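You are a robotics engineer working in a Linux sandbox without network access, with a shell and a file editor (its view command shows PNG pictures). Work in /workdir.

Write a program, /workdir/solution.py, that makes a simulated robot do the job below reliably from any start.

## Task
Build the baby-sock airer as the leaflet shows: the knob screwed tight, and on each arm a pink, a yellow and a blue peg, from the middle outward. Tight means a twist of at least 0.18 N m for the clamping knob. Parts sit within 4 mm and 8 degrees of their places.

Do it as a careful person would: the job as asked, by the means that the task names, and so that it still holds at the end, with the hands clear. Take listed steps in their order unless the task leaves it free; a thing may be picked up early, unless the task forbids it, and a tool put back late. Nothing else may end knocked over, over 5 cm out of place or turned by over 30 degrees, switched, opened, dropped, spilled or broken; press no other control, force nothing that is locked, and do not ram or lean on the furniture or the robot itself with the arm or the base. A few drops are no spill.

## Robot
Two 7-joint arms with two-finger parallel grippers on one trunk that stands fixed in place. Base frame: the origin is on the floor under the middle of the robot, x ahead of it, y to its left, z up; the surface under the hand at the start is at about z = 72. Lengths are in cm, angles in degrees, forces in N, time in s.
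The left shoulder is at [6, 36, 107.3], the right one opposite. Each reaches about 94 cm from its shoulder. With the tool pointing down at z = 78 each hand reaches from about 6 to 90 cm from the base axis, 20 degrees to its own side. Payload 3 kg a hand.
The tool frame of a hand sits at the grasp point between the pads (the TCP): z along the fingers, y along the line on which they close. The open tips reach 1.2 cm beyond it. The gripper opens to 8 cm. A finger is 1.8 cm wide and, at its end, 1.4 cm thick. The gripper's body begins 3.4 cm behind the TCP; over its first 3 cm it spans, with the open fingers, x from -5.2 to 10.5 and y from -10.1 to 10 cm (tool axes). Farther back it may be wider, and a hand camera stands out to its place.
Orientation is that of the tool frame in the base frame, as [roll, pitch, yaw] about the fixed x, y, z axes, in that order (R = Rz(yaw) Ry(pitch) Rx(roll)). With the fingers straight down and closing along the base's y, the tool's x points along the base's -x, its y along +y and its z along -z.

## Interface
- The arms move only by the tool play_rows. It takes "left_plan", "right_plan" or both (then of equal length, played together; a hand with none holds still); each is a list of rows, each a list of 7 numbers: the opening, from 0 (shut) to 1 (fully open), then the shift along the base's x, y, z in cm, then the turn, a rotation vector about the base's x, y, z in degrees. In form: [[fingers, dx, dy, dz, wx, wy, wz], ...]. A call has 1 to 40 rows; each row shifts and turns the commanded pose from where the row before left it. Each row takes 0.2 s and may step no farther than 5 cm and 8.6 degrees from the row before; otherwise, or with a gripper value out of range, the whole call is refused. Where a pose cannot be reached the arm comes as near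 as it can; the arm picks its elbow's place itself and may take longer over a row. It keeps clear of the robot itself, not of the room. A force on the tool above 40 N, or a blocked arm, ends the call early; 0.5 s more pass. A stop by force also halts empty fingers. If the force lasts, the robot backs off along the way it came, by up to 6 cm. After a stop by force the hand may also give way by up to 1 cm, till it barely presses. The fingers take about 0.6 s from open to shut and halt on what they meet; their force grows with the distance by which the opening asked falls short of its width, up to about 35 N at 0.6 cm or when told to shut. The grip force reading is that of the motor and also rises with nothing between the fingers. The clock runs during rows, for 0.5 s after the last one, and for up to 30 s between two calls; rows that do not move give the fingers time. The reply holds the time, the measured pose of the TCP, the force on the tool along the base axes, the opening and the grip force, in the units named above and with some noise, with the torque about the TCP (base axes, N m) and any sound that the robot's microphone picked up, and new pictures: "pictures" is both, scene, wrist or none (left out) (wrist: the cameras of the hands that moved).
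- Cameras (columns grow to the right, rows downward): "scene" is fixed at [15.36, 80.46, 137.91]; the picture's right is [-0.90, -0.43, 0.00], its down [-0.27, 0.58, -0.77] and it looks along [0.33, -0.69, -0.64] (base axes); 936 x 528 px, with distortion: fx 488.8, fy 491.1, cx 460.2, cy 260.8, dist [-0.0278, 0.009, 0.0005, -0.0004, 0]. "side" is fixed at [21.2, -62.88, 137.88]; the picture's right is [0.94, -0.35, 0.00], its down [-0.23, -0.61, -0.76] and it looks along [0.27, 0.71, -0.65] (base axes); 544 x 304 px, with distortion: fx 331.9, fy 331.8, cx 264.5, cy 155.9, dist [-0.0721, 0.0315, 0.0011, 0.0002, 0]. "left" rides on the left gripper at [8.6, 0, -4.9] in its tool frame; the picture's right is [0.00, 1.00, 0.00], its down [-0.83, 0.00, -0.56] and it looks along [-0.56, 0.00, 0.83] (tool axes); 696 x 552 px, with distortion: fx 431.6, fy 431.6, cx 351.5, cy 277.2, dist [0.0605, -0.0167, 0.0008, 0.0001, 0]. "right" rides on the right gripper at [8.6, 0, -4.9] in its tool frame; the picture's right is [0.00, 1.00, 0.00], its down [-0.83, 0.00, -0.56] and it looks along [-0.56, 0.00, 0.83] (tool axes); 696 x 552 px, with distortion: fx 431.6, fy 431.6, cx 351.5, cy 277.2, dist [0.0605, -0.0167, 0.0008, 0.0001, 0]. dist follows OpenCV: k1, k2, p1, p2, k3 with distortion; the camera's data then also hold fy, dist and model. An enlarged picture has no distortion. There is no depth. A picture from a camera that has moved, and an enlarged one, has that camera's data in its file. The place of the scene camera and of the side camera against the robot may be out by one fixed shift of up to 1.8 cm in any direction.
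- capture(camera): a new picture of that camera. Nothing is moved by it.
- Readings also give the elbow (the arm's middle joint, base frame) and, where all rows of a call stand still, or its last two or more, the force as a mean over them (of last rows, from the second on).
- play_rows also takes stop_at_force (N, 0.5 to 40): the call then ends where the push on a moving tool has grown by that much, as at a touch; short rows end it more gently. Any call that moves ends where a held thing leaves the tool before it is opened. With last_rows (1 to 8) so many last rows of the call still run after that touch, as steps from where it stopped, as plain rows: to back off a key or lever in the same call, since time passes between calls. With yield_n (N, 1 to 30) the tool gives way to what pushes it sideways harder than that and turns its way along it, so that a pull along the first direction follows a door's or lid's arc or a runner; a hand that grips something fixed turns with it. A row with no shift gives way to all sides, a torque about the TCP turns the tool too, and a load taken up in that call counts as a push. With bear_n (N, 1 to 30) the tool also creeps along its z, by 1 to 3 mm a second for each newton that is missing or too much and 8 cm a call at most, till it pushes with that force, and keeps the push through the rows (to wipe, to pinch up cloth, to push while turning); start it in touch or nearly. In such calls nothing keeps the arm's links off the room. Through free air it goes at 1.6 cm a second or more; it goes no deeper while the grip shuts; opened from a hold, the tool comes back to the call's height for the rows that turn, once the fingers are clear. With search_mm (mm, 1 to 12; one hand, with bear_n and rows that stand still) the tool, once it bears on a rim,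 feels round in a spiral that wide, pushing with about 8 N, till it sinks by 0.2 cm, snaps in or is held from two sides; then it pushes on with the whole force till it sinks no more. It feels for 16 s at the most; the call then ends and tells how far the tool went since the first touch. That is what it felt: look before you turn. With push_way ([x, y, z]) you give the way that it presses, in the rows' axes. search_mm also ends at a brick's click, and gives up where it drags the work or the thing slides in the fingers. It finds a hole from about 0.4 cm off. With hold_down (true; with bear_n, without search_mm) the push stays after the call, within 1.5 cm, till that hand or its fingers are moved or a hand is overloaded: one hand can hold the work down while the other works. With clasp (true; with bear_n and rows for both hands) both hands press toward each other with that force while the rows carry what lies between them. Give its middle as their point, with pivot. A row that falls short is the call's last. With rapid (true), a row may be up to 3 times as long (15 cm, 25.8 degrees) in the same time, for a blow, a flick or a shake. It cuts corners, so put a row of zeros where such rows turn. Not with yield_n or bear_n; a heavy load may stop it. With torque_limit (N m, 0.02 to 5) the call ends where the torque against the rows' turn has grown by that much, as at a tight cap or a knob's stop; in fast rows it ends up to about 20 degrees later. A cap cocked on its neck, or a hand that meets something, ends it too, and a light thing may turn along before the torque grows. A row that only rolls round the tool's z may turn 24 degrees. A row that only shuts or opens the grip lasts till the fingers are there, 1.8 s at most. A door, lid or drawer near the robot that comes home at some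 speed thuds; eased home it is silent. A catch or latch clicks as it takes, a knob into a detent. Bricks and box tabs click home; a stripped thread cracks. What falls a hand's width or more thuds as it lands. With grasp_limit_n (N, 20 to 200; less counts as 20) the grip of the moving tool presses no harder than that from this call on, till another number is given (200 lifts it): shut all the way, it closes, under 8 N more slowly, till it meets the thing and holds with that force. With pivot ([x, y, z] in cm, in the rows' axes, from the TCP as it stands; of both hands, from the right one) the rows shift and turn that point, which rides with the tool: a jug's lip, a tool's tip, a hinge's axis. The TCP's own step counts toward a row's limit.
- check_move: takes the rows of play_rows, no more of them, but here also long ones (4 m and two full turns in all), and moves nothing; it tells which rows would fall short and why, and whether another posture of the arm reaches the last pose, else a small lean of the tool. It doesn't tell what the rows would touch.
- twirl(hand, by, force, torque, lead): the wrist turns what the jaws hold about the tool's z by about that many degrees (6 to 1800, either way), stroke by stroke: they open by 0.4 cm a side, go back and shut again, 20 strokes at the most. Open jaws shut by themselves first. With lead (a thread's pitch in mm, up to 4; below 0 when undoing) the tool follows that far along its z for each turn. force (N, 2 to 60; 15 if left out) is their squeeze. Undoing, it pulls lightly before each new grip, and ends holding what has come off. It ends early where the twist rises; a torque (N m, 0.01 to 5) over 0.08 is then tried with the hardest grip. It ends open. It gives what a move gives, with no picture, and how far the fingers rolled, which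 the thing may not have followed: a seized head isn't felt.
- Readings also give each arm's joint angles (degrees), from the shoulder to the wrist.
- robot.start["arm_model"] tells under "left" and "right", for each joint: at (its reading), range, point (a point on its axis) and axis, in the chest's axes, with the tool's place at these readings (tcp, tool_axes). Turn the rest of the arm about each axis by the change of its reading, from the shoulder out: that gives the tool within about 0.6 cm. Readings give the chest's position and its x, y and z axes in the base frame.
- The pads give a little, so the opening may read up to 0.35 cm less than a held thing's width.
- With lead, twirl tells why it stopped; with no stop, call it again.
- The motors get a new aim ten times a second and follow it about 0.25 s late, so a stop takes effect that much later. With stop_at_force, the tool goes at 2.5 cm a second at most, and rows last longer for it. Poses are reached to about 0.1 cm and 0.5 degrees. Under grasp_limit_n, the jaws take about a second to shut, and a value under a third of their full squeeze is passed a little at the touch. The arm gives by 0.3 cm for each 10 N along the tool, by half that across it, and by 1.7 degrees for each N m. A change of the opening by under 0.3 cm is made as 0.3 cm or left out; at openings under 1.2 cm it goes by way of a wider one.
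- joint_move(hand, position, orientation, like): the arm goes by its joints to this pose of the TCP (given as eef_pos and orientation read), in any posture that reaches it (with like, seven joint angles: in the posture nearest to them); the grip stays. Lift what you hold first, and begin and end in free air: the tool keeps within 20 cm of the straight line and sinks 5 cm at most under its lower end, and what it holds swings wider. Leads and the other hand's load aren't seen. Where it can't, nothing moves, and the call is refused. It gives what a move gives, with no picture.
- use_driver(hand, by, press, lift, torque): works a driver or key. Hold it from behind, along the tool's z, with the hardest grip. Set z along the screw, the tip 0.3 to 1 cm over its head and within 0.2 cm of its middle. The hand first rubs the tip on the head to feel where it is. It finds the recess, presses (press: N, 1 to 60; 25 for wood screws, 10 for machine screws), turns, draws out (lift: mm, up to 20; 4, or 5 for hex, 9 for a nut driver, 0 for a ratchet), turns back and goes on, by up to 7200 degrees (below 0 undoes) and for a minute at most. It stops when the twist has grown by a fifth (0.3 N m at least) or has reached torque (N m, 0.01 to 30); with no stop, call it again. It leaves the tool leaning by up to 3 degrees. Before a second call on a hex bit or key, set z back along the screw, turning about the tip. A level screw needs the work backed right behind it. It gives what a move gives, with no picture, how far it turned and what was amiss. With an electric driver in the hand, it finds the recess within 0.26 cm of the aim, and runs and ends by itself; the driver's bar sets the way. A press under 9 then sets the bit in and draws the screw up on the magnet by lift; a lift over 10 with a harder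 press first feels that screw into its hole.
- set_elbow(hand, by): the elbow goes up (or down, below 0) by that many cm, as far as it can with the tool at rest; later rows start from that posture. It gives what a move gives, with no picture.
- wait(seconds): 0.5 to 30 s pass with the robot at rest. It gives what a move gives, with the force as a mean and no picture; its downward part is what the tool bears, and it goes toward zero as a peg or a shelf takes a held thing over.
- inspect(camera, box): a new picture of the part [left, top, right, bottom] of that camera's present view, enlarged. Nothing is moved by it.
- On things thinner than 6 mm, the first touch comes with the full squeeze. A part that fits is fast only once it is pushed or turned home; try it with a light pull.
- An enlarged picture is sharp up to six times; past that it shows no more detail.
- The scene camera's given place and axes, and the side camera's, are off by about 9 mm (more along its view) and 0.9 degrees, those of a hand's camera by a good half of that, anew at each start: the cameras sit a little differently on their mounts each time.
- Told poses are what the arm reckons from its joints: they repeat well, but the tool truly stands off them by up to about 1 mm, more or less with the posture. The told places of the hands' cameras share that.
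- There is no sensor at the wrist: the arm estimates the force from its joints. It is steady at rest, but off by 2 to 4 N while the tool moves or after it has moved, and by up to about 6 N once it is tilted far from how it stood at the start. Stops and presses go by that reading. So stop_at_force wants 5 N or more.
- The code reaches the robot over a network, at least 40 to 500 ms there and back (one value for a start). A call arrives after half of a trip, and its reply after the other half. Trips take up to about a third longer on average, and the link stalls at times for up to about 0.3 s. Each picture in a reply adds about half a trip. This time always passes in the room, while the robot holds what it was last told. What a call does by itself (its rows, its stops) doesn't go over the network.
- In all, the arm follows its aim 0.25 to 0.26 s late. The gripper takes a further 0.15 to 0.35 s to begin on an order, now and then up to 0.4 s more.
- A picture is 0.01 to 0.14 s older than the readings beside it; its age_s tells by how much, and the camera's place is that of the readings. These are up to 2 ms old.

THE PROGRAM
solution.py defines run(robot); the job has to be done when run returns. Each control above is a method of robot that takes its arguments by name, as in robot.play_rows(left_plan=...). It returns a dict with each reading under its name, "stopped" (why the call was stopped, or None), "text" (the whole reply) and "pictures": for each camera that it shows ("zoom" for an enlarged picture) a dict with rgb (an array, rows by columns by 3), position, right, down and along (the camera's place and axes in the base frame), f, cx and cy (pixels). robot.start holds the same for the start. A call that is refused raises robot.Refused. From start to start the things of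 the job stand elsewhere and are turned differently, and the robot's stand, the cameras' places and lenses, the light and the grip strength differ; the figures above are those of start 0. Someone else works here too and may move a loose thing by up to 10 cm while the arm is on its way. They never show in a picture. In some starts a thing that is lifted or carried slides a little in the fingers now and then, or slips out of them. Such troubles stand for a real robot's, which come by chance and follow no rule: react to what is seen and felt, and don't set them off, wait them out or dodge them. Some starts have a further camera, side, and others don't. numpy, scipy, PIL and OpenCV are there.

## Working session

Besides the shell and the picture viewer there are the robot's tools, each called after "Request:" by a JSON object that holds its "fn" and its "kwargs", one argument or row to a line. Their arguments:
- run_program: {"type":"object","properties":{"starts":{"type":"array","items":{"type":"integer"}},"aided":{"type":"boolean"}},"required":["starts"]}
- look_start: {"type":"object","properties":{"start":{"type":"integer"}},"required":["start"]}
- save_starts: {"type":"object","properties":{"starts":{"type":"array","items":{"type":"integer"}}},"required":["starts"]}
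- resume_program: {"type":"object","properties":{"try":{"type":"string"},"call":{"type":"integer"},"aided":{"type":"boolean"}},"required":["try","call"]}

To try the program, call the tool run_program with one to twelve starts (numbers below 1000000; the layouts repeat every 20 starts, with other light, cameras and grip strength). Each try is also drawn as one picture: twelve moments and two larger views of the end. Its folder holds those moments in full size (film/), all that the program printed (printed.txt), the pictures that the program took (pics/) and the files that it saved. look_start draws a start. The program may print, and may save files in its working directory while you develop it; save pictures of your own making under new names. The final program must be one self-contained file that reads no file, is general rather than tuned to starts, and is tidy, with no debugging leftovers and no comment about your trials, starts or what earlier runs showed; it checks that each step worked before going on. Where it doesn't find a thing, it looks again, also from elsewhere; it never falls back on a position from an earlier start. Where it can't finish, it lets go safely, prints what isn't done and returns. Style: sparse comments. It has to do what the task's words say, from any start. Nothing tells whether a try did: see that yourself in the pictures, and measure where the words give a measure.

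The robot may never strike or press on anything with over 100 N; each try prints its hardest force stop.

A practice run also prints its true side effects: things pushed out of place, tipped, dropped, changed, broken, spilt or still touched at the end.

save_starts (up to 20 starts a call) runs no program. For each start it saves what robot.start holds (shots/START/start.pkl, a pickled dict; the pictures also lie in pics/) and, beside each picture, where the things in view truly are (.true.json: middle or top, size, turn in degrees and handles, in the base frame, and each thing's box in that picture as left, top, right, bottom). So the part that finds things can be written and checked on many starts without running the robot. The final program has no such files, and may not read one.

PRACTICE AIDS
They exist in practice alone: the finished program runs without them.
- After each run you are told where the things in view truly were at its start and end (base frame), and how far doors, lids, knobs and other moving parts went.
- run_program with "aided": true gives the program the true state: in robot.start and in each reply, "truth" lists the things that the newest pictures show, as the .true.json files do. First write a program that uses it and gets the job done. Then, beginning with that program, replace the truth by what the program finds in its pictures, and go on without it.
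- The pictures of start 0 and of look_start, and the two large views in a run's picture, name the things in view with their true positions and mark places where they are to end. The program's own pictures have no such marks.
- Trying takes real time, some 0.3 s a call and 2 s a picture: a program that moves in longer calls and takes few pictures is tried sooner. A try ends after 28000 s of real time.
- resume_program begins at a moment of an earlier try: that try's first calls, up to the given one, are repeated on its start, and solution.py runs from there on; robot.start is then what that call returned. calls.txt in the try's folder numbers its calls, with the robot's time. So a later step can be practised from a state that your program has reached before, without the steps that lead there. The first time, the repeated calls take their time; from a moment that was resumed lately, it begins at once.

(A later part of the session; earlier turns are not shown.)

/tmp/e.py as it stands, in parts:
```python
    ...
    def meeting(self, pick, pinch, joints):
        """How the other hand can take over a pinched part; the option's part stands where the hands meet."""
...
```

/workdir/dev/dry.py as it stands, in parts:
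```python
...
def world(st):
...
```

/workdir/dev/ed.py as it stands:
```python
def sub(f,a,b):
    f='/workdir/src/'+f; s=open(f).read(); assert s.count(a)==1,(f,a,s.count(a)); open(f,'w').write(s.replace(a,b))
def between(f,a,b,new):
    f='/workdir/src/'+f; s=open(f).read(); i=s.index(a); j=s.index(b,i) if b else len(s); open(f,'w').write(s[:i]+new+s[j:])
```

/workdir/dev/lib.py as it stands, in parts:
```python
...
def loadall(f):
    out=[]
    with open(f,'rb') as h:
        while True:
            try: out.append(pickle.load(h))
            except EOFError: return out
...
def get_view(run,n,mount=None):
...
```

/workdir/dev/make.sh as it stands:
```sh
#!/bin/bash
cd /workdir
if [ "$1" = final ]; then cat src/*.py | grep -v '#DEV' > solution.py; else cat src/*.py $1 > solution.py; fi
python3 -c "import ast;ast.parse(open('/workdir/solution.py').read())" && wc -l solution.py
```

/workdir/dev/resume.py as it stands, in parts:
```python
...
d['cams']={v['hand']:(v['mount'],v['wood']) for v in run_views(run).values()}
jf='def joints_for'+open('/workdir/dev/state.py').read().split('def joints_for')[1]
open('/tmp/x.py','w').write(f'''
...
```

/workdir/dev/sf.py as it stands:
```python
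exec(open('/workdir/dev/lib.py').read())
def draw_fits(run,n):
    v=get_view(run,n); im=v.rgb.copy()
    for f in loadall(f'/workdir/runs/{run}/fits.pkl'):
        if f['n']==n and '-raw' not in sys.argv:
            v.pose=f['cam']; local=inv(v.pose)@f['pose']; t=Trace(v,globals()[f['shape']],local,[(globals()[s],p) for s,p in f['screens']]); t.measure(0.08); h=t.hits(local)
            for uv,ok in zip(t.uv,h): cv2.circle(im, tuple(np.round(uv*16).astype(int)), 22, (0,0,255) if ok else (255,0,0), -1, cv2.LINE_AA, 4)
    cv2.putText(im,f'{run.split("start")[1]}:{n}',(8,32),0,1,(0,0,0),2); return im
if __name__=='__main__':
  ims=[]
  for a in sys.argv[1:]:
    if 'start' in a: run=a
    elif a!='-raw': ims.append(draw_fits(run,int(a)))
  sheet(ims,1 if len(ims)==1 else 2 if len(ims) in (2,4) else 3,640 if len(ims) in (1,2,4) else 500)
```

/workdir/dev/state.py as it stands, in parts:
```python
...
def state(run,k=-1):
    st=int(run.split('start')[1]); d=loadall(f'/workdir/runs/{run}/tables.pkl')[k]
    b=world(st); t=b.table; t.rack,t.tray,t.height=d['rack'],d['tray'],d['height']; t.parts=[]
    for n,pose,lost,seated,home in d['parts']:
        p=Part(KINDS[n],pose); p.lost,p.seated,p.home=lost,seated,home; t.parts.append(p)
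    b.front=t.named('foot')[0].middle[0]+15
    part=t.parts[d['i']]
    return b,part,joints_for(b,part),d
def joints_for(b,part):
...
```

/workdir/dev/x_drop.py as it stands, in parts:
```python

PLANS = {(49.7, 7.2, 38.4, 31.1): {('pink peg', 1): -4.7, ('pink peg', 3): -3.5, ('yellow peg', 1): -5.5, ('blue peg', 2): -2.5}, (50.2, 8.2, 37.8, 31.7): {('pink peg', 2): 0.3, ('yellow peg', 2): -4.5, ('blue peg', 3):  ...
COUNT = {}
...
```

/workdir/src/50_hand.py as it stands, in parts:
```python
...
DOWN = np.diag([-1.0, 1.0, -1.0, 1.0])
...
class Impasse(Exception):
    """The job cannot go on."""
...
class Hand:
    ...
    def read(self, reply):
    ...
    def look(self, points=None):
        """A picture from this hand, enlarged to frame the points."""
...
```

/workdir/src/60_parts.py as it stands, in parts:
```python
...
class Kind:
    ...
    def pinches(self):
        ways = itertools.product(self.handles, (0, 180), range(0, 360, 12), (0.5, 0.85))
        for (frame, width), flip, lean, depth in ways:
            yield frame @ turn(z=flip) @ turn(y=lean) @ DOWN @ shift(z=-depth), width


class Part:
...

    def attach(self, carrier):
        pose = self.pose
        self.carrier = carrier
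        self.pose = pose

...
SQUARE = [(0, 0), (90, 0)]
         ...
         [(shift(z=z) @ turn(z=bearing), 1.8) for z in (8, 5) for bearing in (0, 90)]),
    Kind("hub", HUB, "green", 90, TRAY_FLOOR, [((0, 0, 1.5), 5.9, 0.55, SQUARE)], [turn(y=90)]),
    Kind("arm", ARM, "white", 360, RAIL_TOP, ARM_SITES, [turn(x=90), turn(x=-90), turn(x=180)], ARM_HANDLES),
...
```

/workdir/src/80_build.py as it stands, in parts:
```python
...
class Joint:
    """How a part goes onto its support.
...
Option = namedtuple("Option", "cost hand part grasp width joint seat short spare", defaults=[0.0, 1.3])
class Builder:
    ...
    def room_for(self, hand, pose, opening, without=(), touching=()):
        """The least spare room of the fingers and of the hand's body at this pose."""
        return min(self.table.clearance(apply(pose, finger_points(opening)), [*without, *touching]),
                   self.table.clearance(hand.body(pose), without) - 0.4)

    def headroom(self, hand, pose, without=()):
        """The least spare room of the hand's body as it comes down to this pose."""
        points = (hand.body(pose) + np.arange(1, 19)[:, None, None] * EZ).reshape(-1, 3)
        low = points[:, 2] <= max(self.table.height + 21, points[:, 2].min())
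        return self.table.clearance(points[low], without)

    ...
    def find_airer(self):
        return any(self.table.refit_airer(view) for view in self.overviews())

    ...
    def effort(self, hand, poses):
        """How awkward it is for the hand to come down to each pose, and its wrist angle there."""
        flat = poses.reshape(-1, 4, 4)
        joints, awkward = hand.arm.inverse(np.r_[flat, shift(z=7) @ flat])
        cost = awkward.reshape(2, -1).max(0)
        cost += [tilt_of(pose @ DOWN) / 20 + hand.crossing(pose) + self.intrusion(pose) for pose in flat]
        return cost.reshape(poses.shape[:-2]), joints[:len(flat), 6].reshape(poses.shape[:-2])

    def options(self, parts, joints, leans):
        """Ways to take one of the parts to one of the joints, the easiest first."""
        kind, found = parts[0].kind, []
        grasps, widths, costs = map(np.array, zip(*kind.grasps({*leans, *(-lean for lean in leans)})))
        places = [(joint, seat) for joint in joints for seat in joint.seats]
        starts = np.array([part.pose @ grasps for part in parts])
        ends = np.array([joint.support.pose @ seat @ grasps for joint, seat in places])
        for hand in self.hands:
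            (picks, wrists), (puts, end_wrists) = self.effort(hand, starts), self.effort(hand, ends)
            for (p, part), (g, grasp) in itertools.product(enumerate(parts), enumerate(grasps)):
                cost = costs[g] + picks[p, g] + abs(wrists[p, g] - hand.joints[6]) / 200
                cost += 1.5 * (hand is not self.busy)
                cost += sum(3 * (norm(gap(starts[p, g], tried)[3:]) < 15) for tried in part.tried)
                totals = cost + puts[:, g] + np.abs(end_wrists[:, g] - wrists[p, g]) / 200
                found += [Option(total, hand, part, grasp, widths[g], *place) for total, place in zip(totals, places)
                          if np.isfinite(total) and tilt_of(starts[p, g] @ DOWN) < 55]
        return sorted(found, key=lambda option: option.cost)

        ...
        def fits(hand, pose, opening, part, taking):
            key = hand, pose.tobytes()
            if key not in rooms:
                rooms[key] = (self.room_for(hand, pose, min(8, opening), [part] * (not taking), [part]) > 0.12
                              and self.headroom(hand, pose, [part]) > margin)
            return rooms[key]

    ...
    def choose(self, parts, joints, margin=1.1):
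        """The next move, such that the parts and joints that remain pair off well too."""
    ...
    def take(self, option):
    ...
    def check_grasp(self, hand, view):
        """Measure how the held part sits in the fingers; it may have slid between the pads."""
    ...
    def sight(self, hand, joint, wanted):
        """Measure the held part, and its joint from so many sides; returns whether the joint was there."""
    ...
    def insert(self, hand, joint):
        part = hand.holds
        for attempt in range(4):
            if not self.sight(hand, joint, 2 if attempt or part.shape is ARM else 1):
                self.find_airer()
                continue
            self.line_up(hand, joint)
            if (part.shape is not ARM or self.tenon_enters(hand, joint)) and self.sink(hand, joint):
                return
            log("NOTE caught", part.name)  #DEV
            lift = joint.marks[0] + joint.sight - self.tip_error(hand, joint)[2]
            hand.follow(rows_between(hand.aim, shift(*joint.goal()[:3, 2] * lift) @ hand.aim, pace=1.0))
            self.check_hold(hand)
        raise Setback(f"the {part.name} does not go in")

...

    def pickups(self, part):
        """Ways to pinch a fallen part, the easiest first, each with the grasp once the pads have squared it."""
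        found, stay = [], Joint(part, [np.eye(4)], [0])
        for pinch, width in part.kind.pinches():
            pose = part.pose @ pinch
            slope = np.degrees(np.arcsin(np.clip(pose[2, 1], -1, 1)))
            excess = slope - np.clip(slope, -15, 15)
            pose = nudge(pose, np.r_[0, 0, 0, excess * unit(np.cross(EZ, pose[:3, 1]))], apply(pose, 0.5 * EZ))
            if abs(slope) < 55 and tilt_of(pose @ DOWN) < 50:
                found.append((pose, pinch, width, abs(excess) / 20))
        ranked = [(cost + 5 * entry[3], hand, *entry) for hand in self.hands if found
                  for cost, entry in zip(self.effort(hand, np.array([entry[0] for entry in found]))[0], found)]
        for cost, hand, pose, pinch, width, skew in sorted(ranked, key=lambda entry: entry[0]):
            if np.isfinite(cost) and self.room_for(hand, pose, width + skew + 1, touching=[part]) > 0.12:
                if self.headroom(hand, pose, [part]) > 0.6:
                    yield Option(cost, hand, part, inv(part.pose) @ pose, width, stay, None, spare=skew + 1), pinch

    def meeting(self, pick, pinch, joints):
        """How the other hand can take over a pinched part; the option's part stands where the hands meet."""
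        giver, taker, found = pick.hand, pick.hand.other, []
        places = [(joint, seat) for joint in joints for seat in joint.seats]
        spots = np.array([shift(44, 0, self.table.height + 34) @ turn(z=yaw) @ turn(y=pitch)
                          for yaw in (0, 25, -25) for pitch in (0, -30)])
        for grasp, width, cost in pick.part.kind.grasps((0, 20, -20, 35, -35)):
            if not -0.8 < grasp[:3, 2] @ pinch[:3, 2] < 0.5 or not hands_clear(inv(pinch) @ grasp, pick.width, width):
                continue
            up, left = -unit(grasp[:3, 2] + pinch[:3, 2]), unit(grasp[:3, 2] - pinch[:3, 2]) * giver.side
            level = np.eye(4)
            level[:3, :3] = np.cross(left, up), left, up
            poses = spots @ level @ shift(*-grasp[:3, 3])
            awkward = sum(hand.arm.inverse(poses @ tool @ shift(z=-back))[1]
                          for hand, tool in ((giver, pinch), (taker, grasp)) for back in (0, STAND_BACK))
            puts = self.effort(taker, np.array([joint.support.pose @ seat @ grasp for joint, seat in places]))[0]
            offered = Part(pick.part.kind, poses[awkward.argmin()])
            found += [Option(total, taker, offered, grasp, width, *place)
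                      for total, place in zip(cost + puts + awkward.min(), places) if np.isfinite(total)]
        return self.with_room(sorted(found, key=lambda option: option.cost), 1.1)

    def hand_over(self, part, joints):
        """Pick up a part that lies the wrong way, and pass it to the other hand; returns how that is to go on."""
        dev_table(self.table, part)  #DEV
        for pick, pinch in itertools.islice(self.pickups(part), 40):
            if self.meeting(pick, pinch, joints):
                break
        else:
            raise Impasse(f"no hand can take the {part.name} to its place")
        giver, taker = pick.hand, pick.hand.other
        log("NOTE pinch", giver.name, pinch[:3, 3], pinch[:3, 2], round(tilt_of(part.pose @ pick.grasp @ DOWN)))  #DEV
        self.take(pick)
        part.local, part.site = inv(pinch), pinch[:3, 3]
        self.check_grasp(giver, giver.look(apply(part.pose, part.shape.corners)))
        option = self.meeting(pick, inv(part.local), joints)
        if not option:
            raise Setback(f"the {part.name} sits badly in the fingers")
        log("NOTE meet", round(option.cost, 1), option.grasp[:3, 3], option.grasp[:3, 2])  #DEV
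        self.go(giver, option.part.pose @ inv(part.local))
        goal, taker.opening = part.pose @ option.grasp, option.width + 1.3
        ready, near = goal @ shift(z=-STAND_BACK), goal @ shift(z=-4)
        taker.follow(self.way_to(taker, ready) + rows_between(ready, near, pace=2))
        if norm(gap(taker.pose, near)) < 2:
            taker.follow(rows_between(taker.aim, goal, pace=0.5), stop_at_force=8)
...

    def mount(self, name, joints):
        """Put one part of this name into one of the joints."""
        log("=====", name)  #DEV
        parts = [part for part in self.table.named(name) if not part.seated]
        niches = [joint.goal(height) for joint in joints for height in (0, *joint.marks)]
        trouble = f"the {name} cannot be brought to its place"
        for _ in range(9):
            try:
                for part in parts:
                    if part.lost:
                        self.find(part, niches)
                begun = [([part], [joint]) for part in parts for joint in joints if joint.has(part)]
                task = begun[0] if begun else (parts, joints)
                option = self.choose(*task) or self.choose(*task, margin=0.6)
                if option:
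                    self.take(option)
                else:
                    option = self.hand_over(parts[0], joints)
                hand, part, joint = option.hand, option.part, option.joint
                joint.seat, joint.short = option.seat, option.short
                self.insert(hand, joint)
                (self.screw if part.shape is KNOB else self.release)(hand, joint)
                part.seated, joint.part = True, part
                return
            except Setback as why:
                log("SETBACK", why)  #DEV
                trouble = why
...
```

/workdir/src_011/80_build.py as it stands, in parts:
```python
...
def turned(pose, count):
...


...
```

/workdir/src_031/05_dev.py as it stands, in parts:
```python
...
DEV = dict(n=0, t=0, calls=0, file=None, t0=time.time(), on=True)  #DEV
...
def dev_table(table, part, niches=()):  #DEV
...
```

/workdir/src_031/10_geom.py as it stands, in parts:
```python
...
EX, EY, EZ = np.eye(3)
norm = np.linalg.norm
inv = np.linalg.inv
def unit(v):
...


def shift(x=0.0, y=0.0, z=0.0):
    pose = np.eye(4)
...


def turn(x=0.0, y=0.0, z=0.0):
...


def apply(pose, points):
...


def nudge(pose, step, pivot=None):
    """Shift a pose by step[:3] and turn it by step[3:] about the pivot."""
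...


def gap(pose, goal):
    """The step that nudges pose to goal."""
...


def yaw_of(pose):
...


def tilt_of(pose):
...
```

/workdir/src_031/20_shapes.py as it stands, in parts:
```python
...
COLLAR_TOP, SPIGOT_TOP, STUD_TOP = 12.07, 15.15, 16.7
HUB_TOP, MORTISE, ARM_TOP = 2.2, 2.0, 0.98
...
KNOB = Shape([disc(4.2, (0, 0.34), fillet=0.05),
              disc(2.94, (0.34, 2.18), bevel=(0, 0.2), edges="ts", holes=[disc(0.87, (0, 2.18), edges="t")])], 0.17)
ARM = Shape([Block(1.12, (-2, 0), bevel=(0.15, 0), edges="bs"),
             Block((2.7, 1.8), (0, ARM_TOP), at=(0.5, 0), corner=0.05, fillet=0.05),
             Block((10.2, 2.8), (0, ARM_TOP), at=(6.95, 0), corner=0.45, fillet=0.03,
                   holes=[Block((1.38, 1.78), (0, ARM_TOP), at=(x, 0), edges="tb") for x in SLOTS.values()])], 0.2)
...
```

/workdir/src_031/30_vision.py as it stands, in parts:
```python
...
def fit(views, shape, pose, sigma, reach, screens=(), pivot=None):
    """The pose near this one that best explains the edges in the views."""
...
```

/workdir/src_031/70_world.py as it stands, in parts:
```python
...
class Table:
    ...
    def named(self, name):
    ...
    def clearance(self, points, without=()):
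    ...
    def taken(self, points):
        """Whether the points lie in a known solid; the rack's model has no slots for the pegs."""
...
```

Request:
{"fn": "resume_program", "kwargs": {
  "try": "031_start38",
  "call": 144
}}

```text
start 38: the program ran to its end; ended at 590 s after 31 calls; force stops 0; side effects: none; picture: runs/033_start38/film.png
truly, at the start (base frame, cm): weighted airer foot middle [55.4, 25.8, 74.3], turned -34.0 degrees; drip dish middle [57.0, 55.1, 73.4], turned -92.0 degrees; square mast middle [42.8, 43.5, 80.8], turned -92.0 degrees; square hub middle [42.8, 59.3, 73.6], turned -3.0 degrees; airer arm middle [58.8, -0.1, 74.4], turned 4.0 degrees; pink hanging peg middle [42.1, -8.2, 76.4], turned -86.0 degrees; yellow hanging peg middle [47.5, -3.8, 76.4], turned -86.0 degrees; blue hanging peg middle [41.6, -0.2, 76.4], turned -86.0 degrees; airer arm middle [59.2, -6.1, 74.4], turned 4.0 degrees; pink hanging peg middle [42.9, -20.2, 76.4], turned -86.0 degrees; yellow hanging peg middle [48.2, -15.8, 76.4], turned -86.0 degrees; blue hanging peg middle [42.4, -12.2, 76.4], turned -86.0 degrees; airer arm middle [59.6, -12.1, 74.4], turned 4.0 degrees; pink hanging peg middle [47.7, -7.8, 76.4], turned -86.0 degrees; yellow hanging peg middle [41.9, -4.2, 76.4], turned -86.0 degrees; blue hanging peg middle [47.2, 0.2, 76.4], turned -86.0 degrees
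truly, at the end (base frame, cm): weighted airer foot middle [55.4, 25.8, 74.3], turned -34.0 degrees; drip dish middle [55.4, 25.8, 74.5], turned -126.0 degrees; square mast middle [55.4, 25.8, 81.9], turned -125.0 degrees; square hub middle [55.3, 25.8, 86.8], turned -36.0 degrees; airer arm middle [61.4, 21.3, 87.4], turned -36.0 degrees; pink hanging peg middle [42.1, -8.2, 76.4], turned -86.0 degrees; yellow hanging peg middle [47.5, -3.8, 76.4], turned -86.0 degrees; blue hanging peg middle [41.6, -0.2, 76.4], turned -86.0 degrees; airer arm middle [59.7, 31.9, 87.4], turned 54.0 degrees; pink hanging peg middle [42.9, -20.2, 76.4], turned -86.0 degrees; yellow hanging peg middle [48.2, -15.8, 76.4], turned -86.0 degrees; blue hanging peg middle [42.4, -12.2, 76.4], turned -86.0 degrees; airer arm middle [50.9, 19.6, 87.4], turned -126.0 degrees; pink hanging peg middle [47.7, -7.8, 76.4], turned -86.0 degrees; yellow hanging peg middle [41.9, -4.2, 76.4], turned -86.0 degrees; blue hanging peg middle [47.2, 0.2, 76.4], turned -86.0 degrees
```

```bash
cd /workdir && sed 's/  */ /g' runs/033_start38/log.txt | grep -E "NOTE|fit|twirl|SETB|seated|lower|^\[(4|9|10|11) " | cut -c1-175; python3 dev/resume.py 030_start36 | tail -1
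```

```text
[0 0] NOTE pinch left [-0.07 0.07 -0.64] [ 0.15 -0.15 0.98] 12
[2 362] fit 2 knob share 0.96 of 133 moved [-0.03 -0.01 0.11 0.4 -0.46 0.01] at [57.45 43.95 73.63]
[4 368] . play_ l 1 [57.28 44.01 75.48] F [-1. -0.9 0.9] w 4.0 q [ 14 34 -16 130 66 14 -79] 
[6 369] fit 6 knob share 0.93 of 121 moved [ 0.09 -0.01 -0.1 0.43 -0.42 0. ] at [57.45 43.9 76. ]
[6 369] NOTE meet 3.4 [0.16 0.27 1.8 ] [-0.29 -0.5 -0.82]
[9 383] . play_ r 9 [ 43.7 -0.03 106.11] F [-0.2 -3.4 1.5] w 4.29 q [ 44 -12 -9 147 111 46 30] 
[9 383] NOTE taker miss [ 0.16 0.02 0.03 0.14 0.01 -0.21]
[10 385] . play_ r 1 [ 43.9 -0.18 106.13] F [ 4.3 -5.3 1.2] w 2.91 q [ 44 -12 -9 147 111 45 29] 
[11 388] . play_ l 1 [ 43.68 2.61 106.58] F [ 1.4 -1.3 1.9] w 5.47 q [ 52 -15 -21 149 106 46 -49] 
[16 402] fit 16 knob share 0.98 of 124 moved [ 0.02 0.03 0.02 -0.51 -1.68 0.01] at [55.26 25.84 94.54]
[16 402] fit 16 mast share 0.73 of 52 moved [-0.06 -0.02 0.04 0.05 0.15 -0.13] at [55.38 25.71 82.12]
[18 406] lower [-0.06 0.03 1.33] [ 0.3 -0.9 2. ]
[19 408] lower [ 0.06 -0.03 0.69] [ 0.2 -1.1 2.9]
[22 478] . twirl r 0 [55.39 25.81 91.28] F [1.5 0.9 1. ] w 4.48 q [ 55 59 -8 51 8 71 105] {'fingers rolled': 1040.0, 'strokes': 7}
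[23 542] . twirl r 0 [55.3 25.77 90.95] F [ 2. -0.4 0.8] w 4.45 q [ 55 58 -6 52 6 70 106] {'fingers rolled': 900.0, 'strokes': 6}
[24 578] . twirl r 0 [55.3 25.64 90.89] F [-0.3 0.1 -1.2] w 4.45 q [ 43 58 16 53 -14 69 -40] the twist at the wrist rose to the torque asked for {'fingers rolled': 253.0, 'str
[25 578] fit 25 knob share 0.93 of 178 moved [-0.07 0.02 -0.05 -0.11 -0.31 0. ] at [55.35 25.76 90.06]
[25 578] seated [ 0.05 -0.05 -0.05 0.24 0.23 0. ] 0.93
call 134
```

```bash
cd /workdir && cp -r src src_033 && cat > dev/mc.py <<'E'
exec(open('/workdir/dev/state.py').read())
log=lambda *a:0
name=sys.argv[1]; rng=np.random.default_rng(1); out=[]
for i in range(int(sys.argv[2])):
    b=world(i); t=b.table; foot=t.named('foot')[0].pose
    def put(p,pose): p.pose=pose; p.seated=True
    put(t.named('dish')[0],foot@shift(z=1.6)); hub=foot@shift(z=1.6+COLLAR_TOP)
    if name!='mast': put(t.named('mast')[0],foot@shift(z=1.6))
    if name not in('mast','hub'):
        put(t.named('hub')[0],hub)
        for p,k in zip(t.named('arm')[name=='arm':],rng.permutation(4)[:(rng.integers(4) if name=='arm' else 4)]): put(p,hub@turn(z=90*k)@shift(2,0,HUB_TOP))
    part=t.named(name)[0]; home=part.middle
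    while True:
        rest=part.kind.falls[rng.integers(len(part.kind.falls))]
        yaw=yaw_of(part.home)+rng.uniform(-40,40) if name=='arm' and i%2 else rng.uniform(0,360)
        pose=turn(z=yaw)@rest@shift(*-part.shape.middle); xy=home[:2]+rng.uniform(-10,10,2)
        pose=shift(*xy,rng.choice([72.55,75]if name=='arm' else [72.55])-apply(pose,part.shape.points)[:,2].min())@pose
        pts=apply(pose,part.shape.points)
        if t.clearance(np.vstack([pts+k*EZ for k in np.arange(0,6,.5)]),[part])>0 and 28<xy[0]<66: break
    part.pose=pose; js=joints_for(b,part); T0=time.time(); r='direct'
    if not (b.choose([part],js,0.6)):
        n=0; r=None
        for pick,pinch in itertools.islice(b.pickups(part),40):
            n+=1
            if b.meeting(pick,pinch,js): r=f'pass{n}'; break
        r=r or f'FAIL{n}(i{i},tilt{tilt_of(pose):.0f},d{norm(xy-foot[:2,3]):.0f})'
    out.append(r)
print(name,' '.join(out))
E
(python3 dev/mc.py arm 40 > /tmp/a.txt 2>&1 & (python3 dev/mc.py knob 20; python3 dev/mc.py mast 12;  python3 dev/mc.py hub 12) > /tmp/b.txt 2>&1; wait); cat /tmp/a.txt /tmp/b.txt
```

```text
arm pass15 pass9 FAIL0(i2,tilt90,d29) pass1 pass13 pass13 pass7 pass1 pass1 pass14 pass1 pass1 pass2 pass12 pass4 pass1 pass17 pass1 pass1 pass1 pass9 pass5 pass1 pass1 pass1 pass1 pass3 pass11 pass1 pass17 pass5 FAIL0(i31,tilt180,d42) pass5 pass1 pass1 pass7 pass5 pass1 FAIL10(i38,tilt180,d40) pass1
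knob pass3 pass5 pass39 direct direct pass3 pass37 direct pass1 pass39 pass5 pass9 pass3 pass3 pass13 pass5 direct pass1 pass39 pass33
mast direct direct direct direct direct direct direct direct direct pass1 direct direct
hub FAIL0(i0,tilt90,d33) direct direct direct direct direct FAIL0(i6,tilt90,d49) direct direct direct direct direct
```

```bash
cd /workdir && for r in 030 031; do sed 's/  */ /g' runs/${r}_start26/log.txt | sed -n '/===== knob/,/===== pink/p' | grep -E "lower|line up|caught|choose|mast share|twirl" | cut -c1-118 | sed 's/q \[.*\]//' | awk -v r=$r 'r=="030" || NR<12 || /twirl|choose/'; echo; done
```

```text
[114 196] choose knob left 1.69 lean 1 0 yaw 150 site [-0. -0. 1.9] spare 1.3 short 0
[122 214] fit 122 mast share 0.83 of 69 moved [-0.12 0.02 -0.03 -0.01 -0.2 -0.02] at [52.42 -0.59 82.03]
[123 215] line up [-0. 0.05 2. ]
[124 217] lower [ 0.05 -0.04 1.3 ] [1.3 1.1 2.6]
[125 218] lower [ 0.02 -0.01 1.29] [1. 0. 1.7]
[125 218] NOTE caught knob
[128 221] fit 128 mast share 0.77 of 70 moved [ 0. 0. -0.01 -0.12 -0.08 -0.03] at [52.42 -0.59 82.01]
[130 223] fit 128 mast share 0.79 of 146 moved [ 0.02 -0.05 -0.05 -0.09 0.07 0.02] at [52.45 -0.63 81.96]
[130 223] fit 130 mast share 0.79 of 146 moved [ 0.02 -0.05 -0.05 -0.09 0.07 0.02] at [52.45 -0.63 81.96]
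[131 225] line up [0. 0.02 1.96]
[132 226] lower [0.06 0. 1.36] [ 1.4 -0.7 1.6]
[133 228] lower [-0.01 -0.06 1.36] [1.6 0.5 0.5]
[133 228] NOTE caught knob
[136 230] fit 136 mast share 0.75 of 71 moved [ 0.04 0.01 0.03 0.04 -0.29 -0.09] at [52.49 -0.62 81.99]
[138 232] fit 136 mast share 0.79 of 145 moved [-0.01 0.01 0.01 0.07 0.02 0.17] at [52.48 -0.61 82. ]
[138 232] fit 138 mast share 0.79 of 145 moved [-0.01 0.01 0.01 0.07 0.02 0.17] at [52.48 -0.61 82. ]
[139 234] line up [0.06 0.04 2. ]
[140 235] lower [ 0.08 -0.03 1.31] [0.1 0.3 1.5]
[141 237] lower [0.02 0.01 1.32] [1.2 1.5 1.7]
[141 237] NOTE caught knob
[144 240] fit 144 mast share 0.75 of 71 moved [-0. -0.01 0.02 -0.03 -0.01 -0.07] at [52.48 -0.62 82.01]
[146 241] fit 144 mast share 0.79 of 145 moved [-0.01 0.01 -0.01 0.09 0.05 0.13] at [52.47 -0.61 82.01]
[146 241] fit 146 mast share 0.79 of 145 moved [-0.01 0.01 -0.01 0.09 0.05 0.13] at [52.47 -0.61 82.01]
[147 243] line up [0.08 0.01 2.03]
[148 244] line up [-0.08 -0.03 1.89]
[149 244] line up [0.07 0.05 1.76]
[150 246] lower [-0.04 -0.02 1.31] [-0.1 -0.3 1.1]
[151 248] lower [ 0.07 -0.03 1.32] [0.3 0.9 1.7]
[151 248] NOTE caught knob
[162 268] choose knob left 2.05 lean 20 12 yaw 180 site [ 0.11 -0. 1.89] spare 1.3 short 0
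[169 283] fit 169 mast share 0.86 of 70 moved [ 0.02 -0.03 0.01 -0.32 -0.03 0.42] at [52.5 -0.64 82.02]
[170 285] line up [-0.1 0.02 2.07]
[171 286] line up [0.02 0.04 1.86]
[172 288] lower [ 0.04 -0.02 0.77] [-0.4 0.3 0.6]
[175 356] . twirl l 0 [52.35 -0.47 91.28] F [ 1.8 -0.6 -0.2] w 4.54  {'fingers rolled': 1
[176 420] . twirl l 0 [52.28 -0.44 91.07] F [ 0.4 -0.2 0.2] w 4.52  {'fingers rolled': 9
[177 454] . twirl l 0 [52.32 -0.44 91.04] F [2.1 1.4 0.5] w 4.54  the twist at the wrist r

[115 216] choose knob left 1.68 lean 0 0 yaw 150 site [0. 0. 1.9] spare 1.3 short 0
[131 245] choose knob left 0.11 lean 1 0 yaw 30 site [0. 0. 1.9] spare 1.3 short 0
[138 257] fit 138 mast share 0.75 of 73 moved [ 0.01 -0.03 0. 0. -0.14 -0.15] at [52.56 -0.68 82.07]
[140 259] fit 138 mast share 0.72 of 150 moved [-0.03 -0.01 -0.04 -0.09 0.15 0.06] at [52.54 -0.69 82.04]
[140 259] fit 140 mast share 0.72 of 150 moved [-0.03 -0.01 -0.04 -0.09 0.15 0.06] at [52.54 -0.69 82.04]
[141 261] line up [-0.1 0.08 2. ]
[142 262] line up [ 0.01 -0.06 1.91]
[143 264] lower [ 0.07 -0.05 1.24] [0.8 0.1 0.2]
[144 265] lower [-0.08 0.03 1.24] [ 0.2 1.6 -0.1]
[144 265] NOTE caught knob
[147 268] fit 147 mast share 0.68 of 76 moved [ 0.02 0.06 -0.02 0.09 -0.08 -0.1 ] at [52.56 -0.63 82.02]
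[180 315] choose knob left 0.24 lean 0 0 yaw 60 site [0. 0. 1.9] spare 1.3 short 0
[193 400] . twirl l 0 [52.38 -0.63 91.22] F [1.4 1.4 0.1] w 4.62  {'fingers rolled': 109
[194 462] . twirl l 0 [52.29 -0.66 90.95] F [ 0.9 -0.3 1. ] w 4.57  {'fingers rolled': 9
[195 496] . twirl l 0 [52.31 -0.64 90.91] F [-0.3 -0.2 0.1] w 4.45  the twist at the wrist
```

```bash
cd /workdir && python3 - <<'E'
import glob,re
for d in sorted(glob.glob('runs/0[123]*_start*')):
    try: s=open(d+'/log.txt').read()
    except: continue
    if '===== knob' not in s: continue
    s=s.split('===== knob')[1].split('=====')[0]
    h=[m.split()[-1] for m in re.findall(r'lower \[(.*?)\]',s)]
    print(d[5:].replace('_start',':'),','.join(h[:5]),end=' | ')
E
sed 's/  */ /g' runs/030_start26/log.txt | grep -E "^\[(12[1-5]|13[0-3]) " | grep -v "mast share" | cut -c1-150; python3 dev/sf.py 030_start26 122 130
```

```text
011:1 0.77 | 011:10 0.75 | 011:11 0.73 | 011:13 0.7 | 011:14 0.78 | 011:19 0.79 | 011:3 0.89 | 011:8 0.76 | 011:9 0.8 | 012:21 0.67 | 012:25 0.78 | 012:26 0.77 | 012:27 0.78 | 012:30 0.75 | 012:35 0.75 | 012:36 0.75 | 012:37 0.74 | 012:42 0.79 | 012:44  | 012:59 0.77 | 027:23 0.85 | 027:24 0.77 | 027:28 0.75 | 027:29 0.77 | 027:33 0.75 | 027:38 0.75 | 027:50 0.78 | 027:52 0.86 | 027:57 0.77 | 027:64 0.77 | 027:70 0.76 | 029:20 0.81 | 029:31 0.75 | 029:34 0.77 | 029:41 0.76 | 029:43 0.81 | 029:45 0.77 | 029:46 0.76 | 029:47 0.79 | 029:49 0.81 | 029:53 0.74 | 029:55 0.75 | 029:56 0.76 | 030:21 0.75 | 030:23 0.83 | 030:25 0.78 | 030:26 1.3,1.29,1.36,1.36,1.31 | 030:27 0.78 | 030:28 0.8 | 030:32 0.76 | 030:35  | 030:38 0.78 | 030:42 0.78 | 031:21 0.76 | 031:23 0.8 | 031:25 0.79 | 031:26 1.24,1.24,1.34,1.34,1.36 | 031:28 0.78 | 031:32 1.26,0.64 | 031:35  | 031:36 0.84 | 031:37 0.84 | 031:38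  | 031:42  | 033:38 1.33,0.69 | [121 214] . play_ l 11 [52.44 -0.64 95.58] F [0.6 0.2 0.6] w 2.74 q [ 27 15 12 117 -4 48 4] 
[122 214] fit 122 knob share 0.72 of 153 moved [ 0.25 -0.2 -0.55 -0.14 -0.17 0. ] at [52.76 -0.89 94.07]
[123 215] . play_ l 2 [52.13 -0.25 93.53] F [0.4 0.4 0.7] w 2.74 q [ 27 16 12 118 -4 45 4] 
[123 215] line up [-0. 0.05 2. ]
[124 217] . play_ l 9 [52.17 -0.38 92.83] F [1.3 1.1 2.6] w 2.74 q [ 27 18 11 118 -5 45 4] stopped in row 7 (left hand): the force on the tool changed
[124 217] lower [ 0.05 -0.04 1.3 ] [1.3 1.1 2.6]
[125 218] . play_ l 5 [52.12 -0.33 92.82] F [1. 0. 1.7] w 2.74 q [ 27 17 11 119 -5 44 4] stopped in row 5 (left hand): the force on the tool changed b
[125 218] lower [ 0.02 -0.01 1.29] [1. 0. 1.7]
[125 218] NOTE caught knob
[130 223] fit 130 knob share 0.70 of 152 moved [ 0.01 -0. -0.01 0. 0. -0. ] at [49.67 -4.12 94.5 ]
[131 225] . play_ l 4 [52.16 -0.31 93.43] F [ 1.3 -0.3 -0.5] w 2.74 q [ 27 17 12 118 -4 46 4] 
[131 225] line up [0. 0.02 1.96]
[132 226] . play_ l 9 [52.22 -0.34 92.83] F [ 1.4 -0.7 1.6] w 2.74 q [ 27 18 12 118 -5 45 4] stopped in row 5 (left hand): the force on the tool chang
[132 226] lower [0.06 0. 1.36] [ 1.4 -0.7 1.6]
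[133 228] . play_ l 6 [52.13 -0.39 92.82] F [1.6 0.5 0.5] w 2.74 q [ 27 17 12 118 -5 44 4] stopped in row 4 (left hand): the force on the tool changed
[133 228] lower [-0.01 -0.06 1.36] [1.6 0.5 0.5]
[133 228] NOTE caught knob
```

View /tmp/m.png

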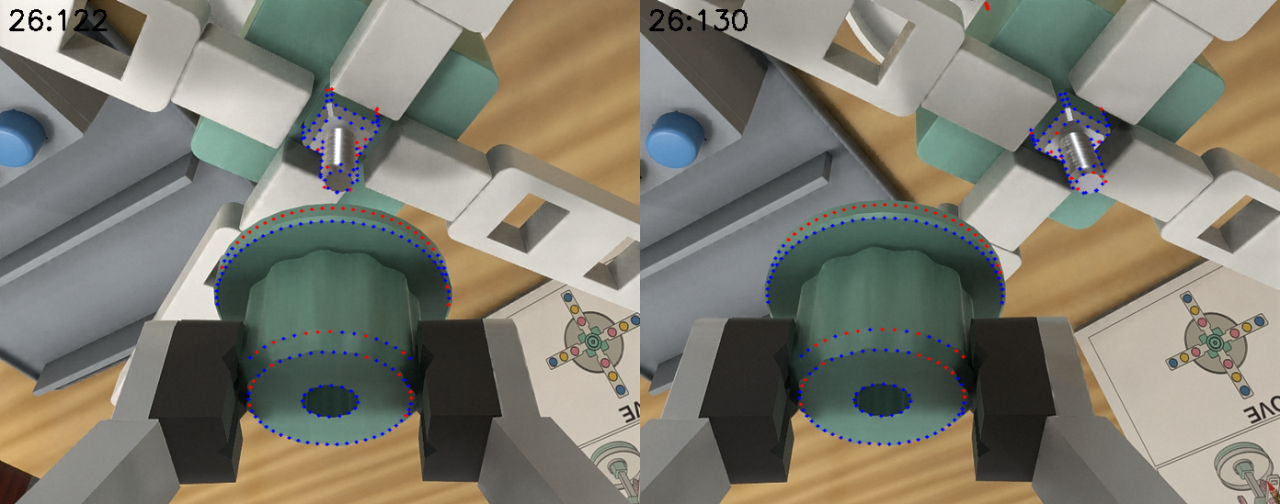

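```bash
cd /workdir && cat > /tmp/t.py <<'E'
exec(open('/workdir/dev/lib.py').read())
for run,n in (('030_start26',122),('030_start26',130),('031_start26',138),('031_start26',147),('030_start26',169)):
    v=get_view(run,n); f=[f for f in loadall(f'/workdir/runs/{run}/fits.pkl') if f['n']==n and f['name']=='knob'][0]
    y=v.tool[:3,1]; out=[]
    for a in range(-20,21,4):
        r=fit([v],KNOB,nudge(f['pose'],np.r_[0,0,0,a*y],apply(f['pose'],KNOB.middle)),(0.12,0.12,0.15,1.5,1.5,1.5),0.3,(),(0,0,1.35))
        L=inv(v.tool)@r.pose; out.append((round(float(r.share),2),round(float(np.degrees(np.arcsin(L[0,2]))),1),L[:3,3].round(2).tolist()))
    print(run,n,'start',(inv(v.tool)@f['start'])[:3,3].round(2),'was',out[5],'best',max(out),[o[0] for o in out])
E
python3 /tmp/t.py
```

```text
030_start26 122 start [-0.08 -0.    2.06] was (0.71, -0.0, [-0.39, -0.01, 2.59]) best (0.71, 1.4, [-0.44, -0.01, 2.59]) [0.48, 0.44, 0.52, 0.54, 0.71, 0.71, 0.67, 0.53, 0.48, 0.54, 0.45]
030_start26 130 start [-0.4  -0.01  2.59] was (0.69, 0.2, [-0.4, -0.01, 2.6]) best (0.69, 0.2, [-0.4, -0.01, 2.6]) [0.47, 0.46, 0.52, 0.58, 0.67, 0.69, 0.63, 0.42, 0.48, 0.47, 0.43]
031_start26 138 start [0.05 0.01 2.06] was (0.69, 1.7, [-0.26, -0.01, 2.71]) best (0.7, 0.3, [-0.23, -0.0, 2.72]) [0.42, 0.45, 0.45, 0.58, 0.52, 0.69, 0.7, 0.6, 0.6, 0.48, 0.44]
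031_start26 147 start [-0.37 -0.    2.77] was (0.74, 0.9, [-0.25, -0.01, 2.72]) best (0.74, 0.9, [-0.25, -0.01, 2.72]) [0.5, 0.5, 0.55, 0.59, 0.7, 0.74, 0.7, 0.55, 0.5, 0.42, 0.46]
030_start26 169 start [-0.35  0.    1.94] was (0.81, 11.0, [-0.37, 0.02, 1.97]) best (0.81, 11.0, [-0.37, 0.02, 1.97]) [0.44, 0.54, 0.57, 0.62, 0.75, 0.81, 0.76, 0.58, 0.56, 0.48, 0.48]
```

```bash
cd /workdir && cat > /tmp/e.py <<'E'
exec(open('/workdir/dev/ed.py').read())
sub('80_build.py','''        for attempt in range(4):
            if not self.sight(hand, joint, 2 if attempt or part.shape is ARM else 1):
                self.find_airer()
                continue
''','''        for attempt, bias in enumerate((0, 0, 0.15, -0.2)):
            if not self.sight(hand, joint, 2 if attempt or part.shape is ARM else 1):
                self.find_airer()
                continue
            # The held part's distance from the camera is what is least sure.
            part.local = shift(x=bias) @ part.local
''')
sub('60_parts.py','''5.9, 0.55, SQUARE)], [turn(y=90)]),''','''5.9, 0.55, SQUARE)], [turn(y=90)],
         [(side @ shift(x=2.4) @ turn(x=90), HUB_TOP) for side in turned(shift(z=HUB_TOP / 2), 4)]),''')
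sub('60_parts.py','''    def attach(self, carrier):''','''    def tries(self, tool):
        """How often it has been reached for from this side."""
        return sum(norm(gap(tool, tried)[3:]) < 15 for tried in self.tried)

    def attach(self, carrier):''')
sub('80_build.py','''                cost += 1.5 * (hand is not self.busy)
                cost += sum(3 * (norm(gap(starts[p, g], tried)[3:]) < 15) for tried in part.tried)
''','''                cost += 1.5 * (hand is not self.busy) + 3 * part.tries(starts[p, g])
''')
between('80_build.py','    def pickups(','    def meeting(','''    def pickups(self, part):
        """Ways to pinch a fallen part, the easiest first, each with the grasp once the pads have squared it."""
        poses, grips = [], []
        for pinch, width in part.kind.pinches():
            pose = part.pose @ pinch
            slope = np.degrees(np.arcsin(np.clip(pose[2, 1], -1, 1)))
            skew = slope - np.clip(slope, -15, 15)
            pose = nudge(pose, np.r_[0, 0, 0, skew * unit(np.cross(EZ, pose[:3, 1]))], apply(pose, 0.5 * EZ))
            if abs(slope) < 55 and tilt_of(pose @ DOWN) < 50:
                poses.append(pose)
                grips.append((pinch, width, 1 + abs(skew) / 20))
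        found, stay = [], Joint(part, [np.eye(4)], [0])
        for hand in self.hands if poses else ():
            for cost, pose, (pinch, width, spare) in zip(self.effort(hand, np.array(poses))[0], poses, grips):
                cost += 5 * spare + 3 * part.tries(pose)
                found.append((Option(cost, hand, part, inv(part.pose) @ pose, width, stay, None, spare=spare), pinch))
        for pick, pinch in sorted(found, key=lambda entry: entry[0].cost):
            hand, pose = pick.hand, part.pose @ pick.grasp
            if (np.isfinite(pick.cost) and self.room_for(hand, pose, pick.width + pick.spare, touching=[part]) > 0.12
                    and self.headroom(hand, pose, [part]) > 0.6):
                yield pick, pinch

''')
between('80_build.py','    def hand_over(','        log("NOTE pinch"','''    def relay(self, parts, joints):
        """A way to pinch one of the parts from which the other hand can take it on."""
        ways = (way for part in parts for way in self.pickups(part))
        return next((way for way in ways if self.meeting(*way, joints)), None)

    def hand_over(self, pick, pinch, joints):
        """Pick up a part that lies the wrong way, and pass it to the other hand."""
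        part, giver, taker = pick.part, pick.hand, pick.hand.other
        dev_table(self.table, part)  #DEV
''')
sub('80_build.py','''    def mount(''','''    def fetch(self, parts, joints):
        """Get one of the parts into a hand that can fit it; returns the option taken."""
        relay = self.relay([part for part in parts if tilt_of(part.pose) > 45], joints)
        option = not relay and (self.choose(parts, joints) or self.choose(parts, joints, margin=0.6))
        if option:
            self.take(option)
            return option
        relay = relay or self.relay(parts, joints)
        if not relay:
            dev_table(self.table, parts[0])  #DEV
            raise Impasse(f"no hand can take the {parts[0].name} to its place")
        return self.hand_over(*relay, joints)

    # -- the job

    def mount(''')
between('80_build.py','                task = begun[0]','                hand, part, joint = option','''                option = self.fetch(*(begun[0] if begun else (parts, joints)))
''')
sub('80_build.py','''    def pickups(''','''    # -- fallen parts

    def pickups(''')
s=open('/workdir/src/80_build.py').read()
s=s.replace("    # -- the job\n\n","").replace("    def fetch(","    # -- the job\n\n    def fetch(")
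open('/workdir/src/80_build.py','w').write(s)
s=open('/workdir/dev/mc.py').read()
s=s.replace("if not (b.choose([part],js,0.6)):","if 1:").replace("itertools.islice(b.pickups(part),40)","b.pickups(part)").replace("r=r or f'FAIL","r=r or (b.choose([part],js,0.6) and 'direct') or f'FAIL")
s=s.replace("        yaw=yaw_of","        if len(sys.argv)>3: rest=turn(x=rng.uniform(12,60)*rng.choice([-1,1]))\n        yaw=yaw_of")
open('/workdir/dev/mc.py','w').write(s)
E
python3 /tmp/e.py; ((python3 dev/mc.py arm 30 roll;python3 dev/mc.py "pink peg" 12) > /tmp/a.txt 2>&1 & (python3 dev/mc.py mast 12;  python3 dev/mc.py hub 12) > /tmp/b.txt 2>&1; wait); cat /tmp/a.txt /tmp/b.txt
```

```text
arm pass34 pass44 FAIL0(i2,tilt37,d32) pass54 pass3 pass56 pass5 pass34 pass1 pass39 pass36 pass55 pass1 pass38 pass25 pass24 direct pass1 pass48 pass29 pass1 pass5 pass71 direct pass22 pass96 pass36 pass115 pass20 pass7
pink peg pass1 pass1 pass7 pass1 pass9 direct pass7 pass1 direct pass1 pass1 pass1
mast pass1 pass1 pass1 pass1 pass1 pass1 pass1 pass1 pass1 pass1 pass1 pass1
hub pass9 pass5 pass8 pass9 pass9 pass13 pass8 pass3 pass5 pass5 pass9 pass13
```

```bash
cd /workdir && python3 - <<'E'
exec(open('/workdir/dev/ed.py').read())
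sub('80_build.py','''        self.check_grasp(giver, giver.look(apply(part.pose, part.shape.corners)))
        option = self.meeting(pick, inv(part.local), joints)
''','''        seen = self.check_grasp(giver, giver.look(apply(part.pose, part.shape.corners)))
        option = seen and self.meeting(pick, inv(part.local), joints)
''')
s=open('/workdir/dev/x_drop.py').read()
keys=list(eval(s[:s.index('\nCOUNT')].split('=',1)[1]))
P,Y,B,A,K='pink peg','yellow peg','blue peg','arm','knob'
new=[{(A,1):0.05,(K,1):0.05,(B,4):0.05},
{(A,2):0.1,(K,1):0.1,(B,4):0.1},
{('mast',1):0.3,(A,3):0.05,(K,1):0.12},
{(A,4):0.1,(B,4):0.02},
{('mast',1):0.15,(A,1):0.15,(K,1):0.02},
{('mast',1):0.5,(Y,1):0.1},
{('hub',1):0.05,(A,4):0.02,(K,1):0.15},
{(A,2):0.02,(A,4):0.05,(K,1):0.1},
{('hub',1):0.1,(A,2):0.5,(K,1):0.2},
{(A,1):0.3,(K,1):0.07},
{(K,1):0.15,(B,4):0.2},
{('mast',1):0.4,(A,3):0.2,(K,1):0.25}]
open('/workdir/dev/x_drop.py','w').write('\nPLANS = '+repr(dict(zip(keys,new)))+s[s.index('\nCOUNT'):])
E
dev/make.sh dev/x_drop.py; cp -r src src_034
```

```text
2102 solution.py
```

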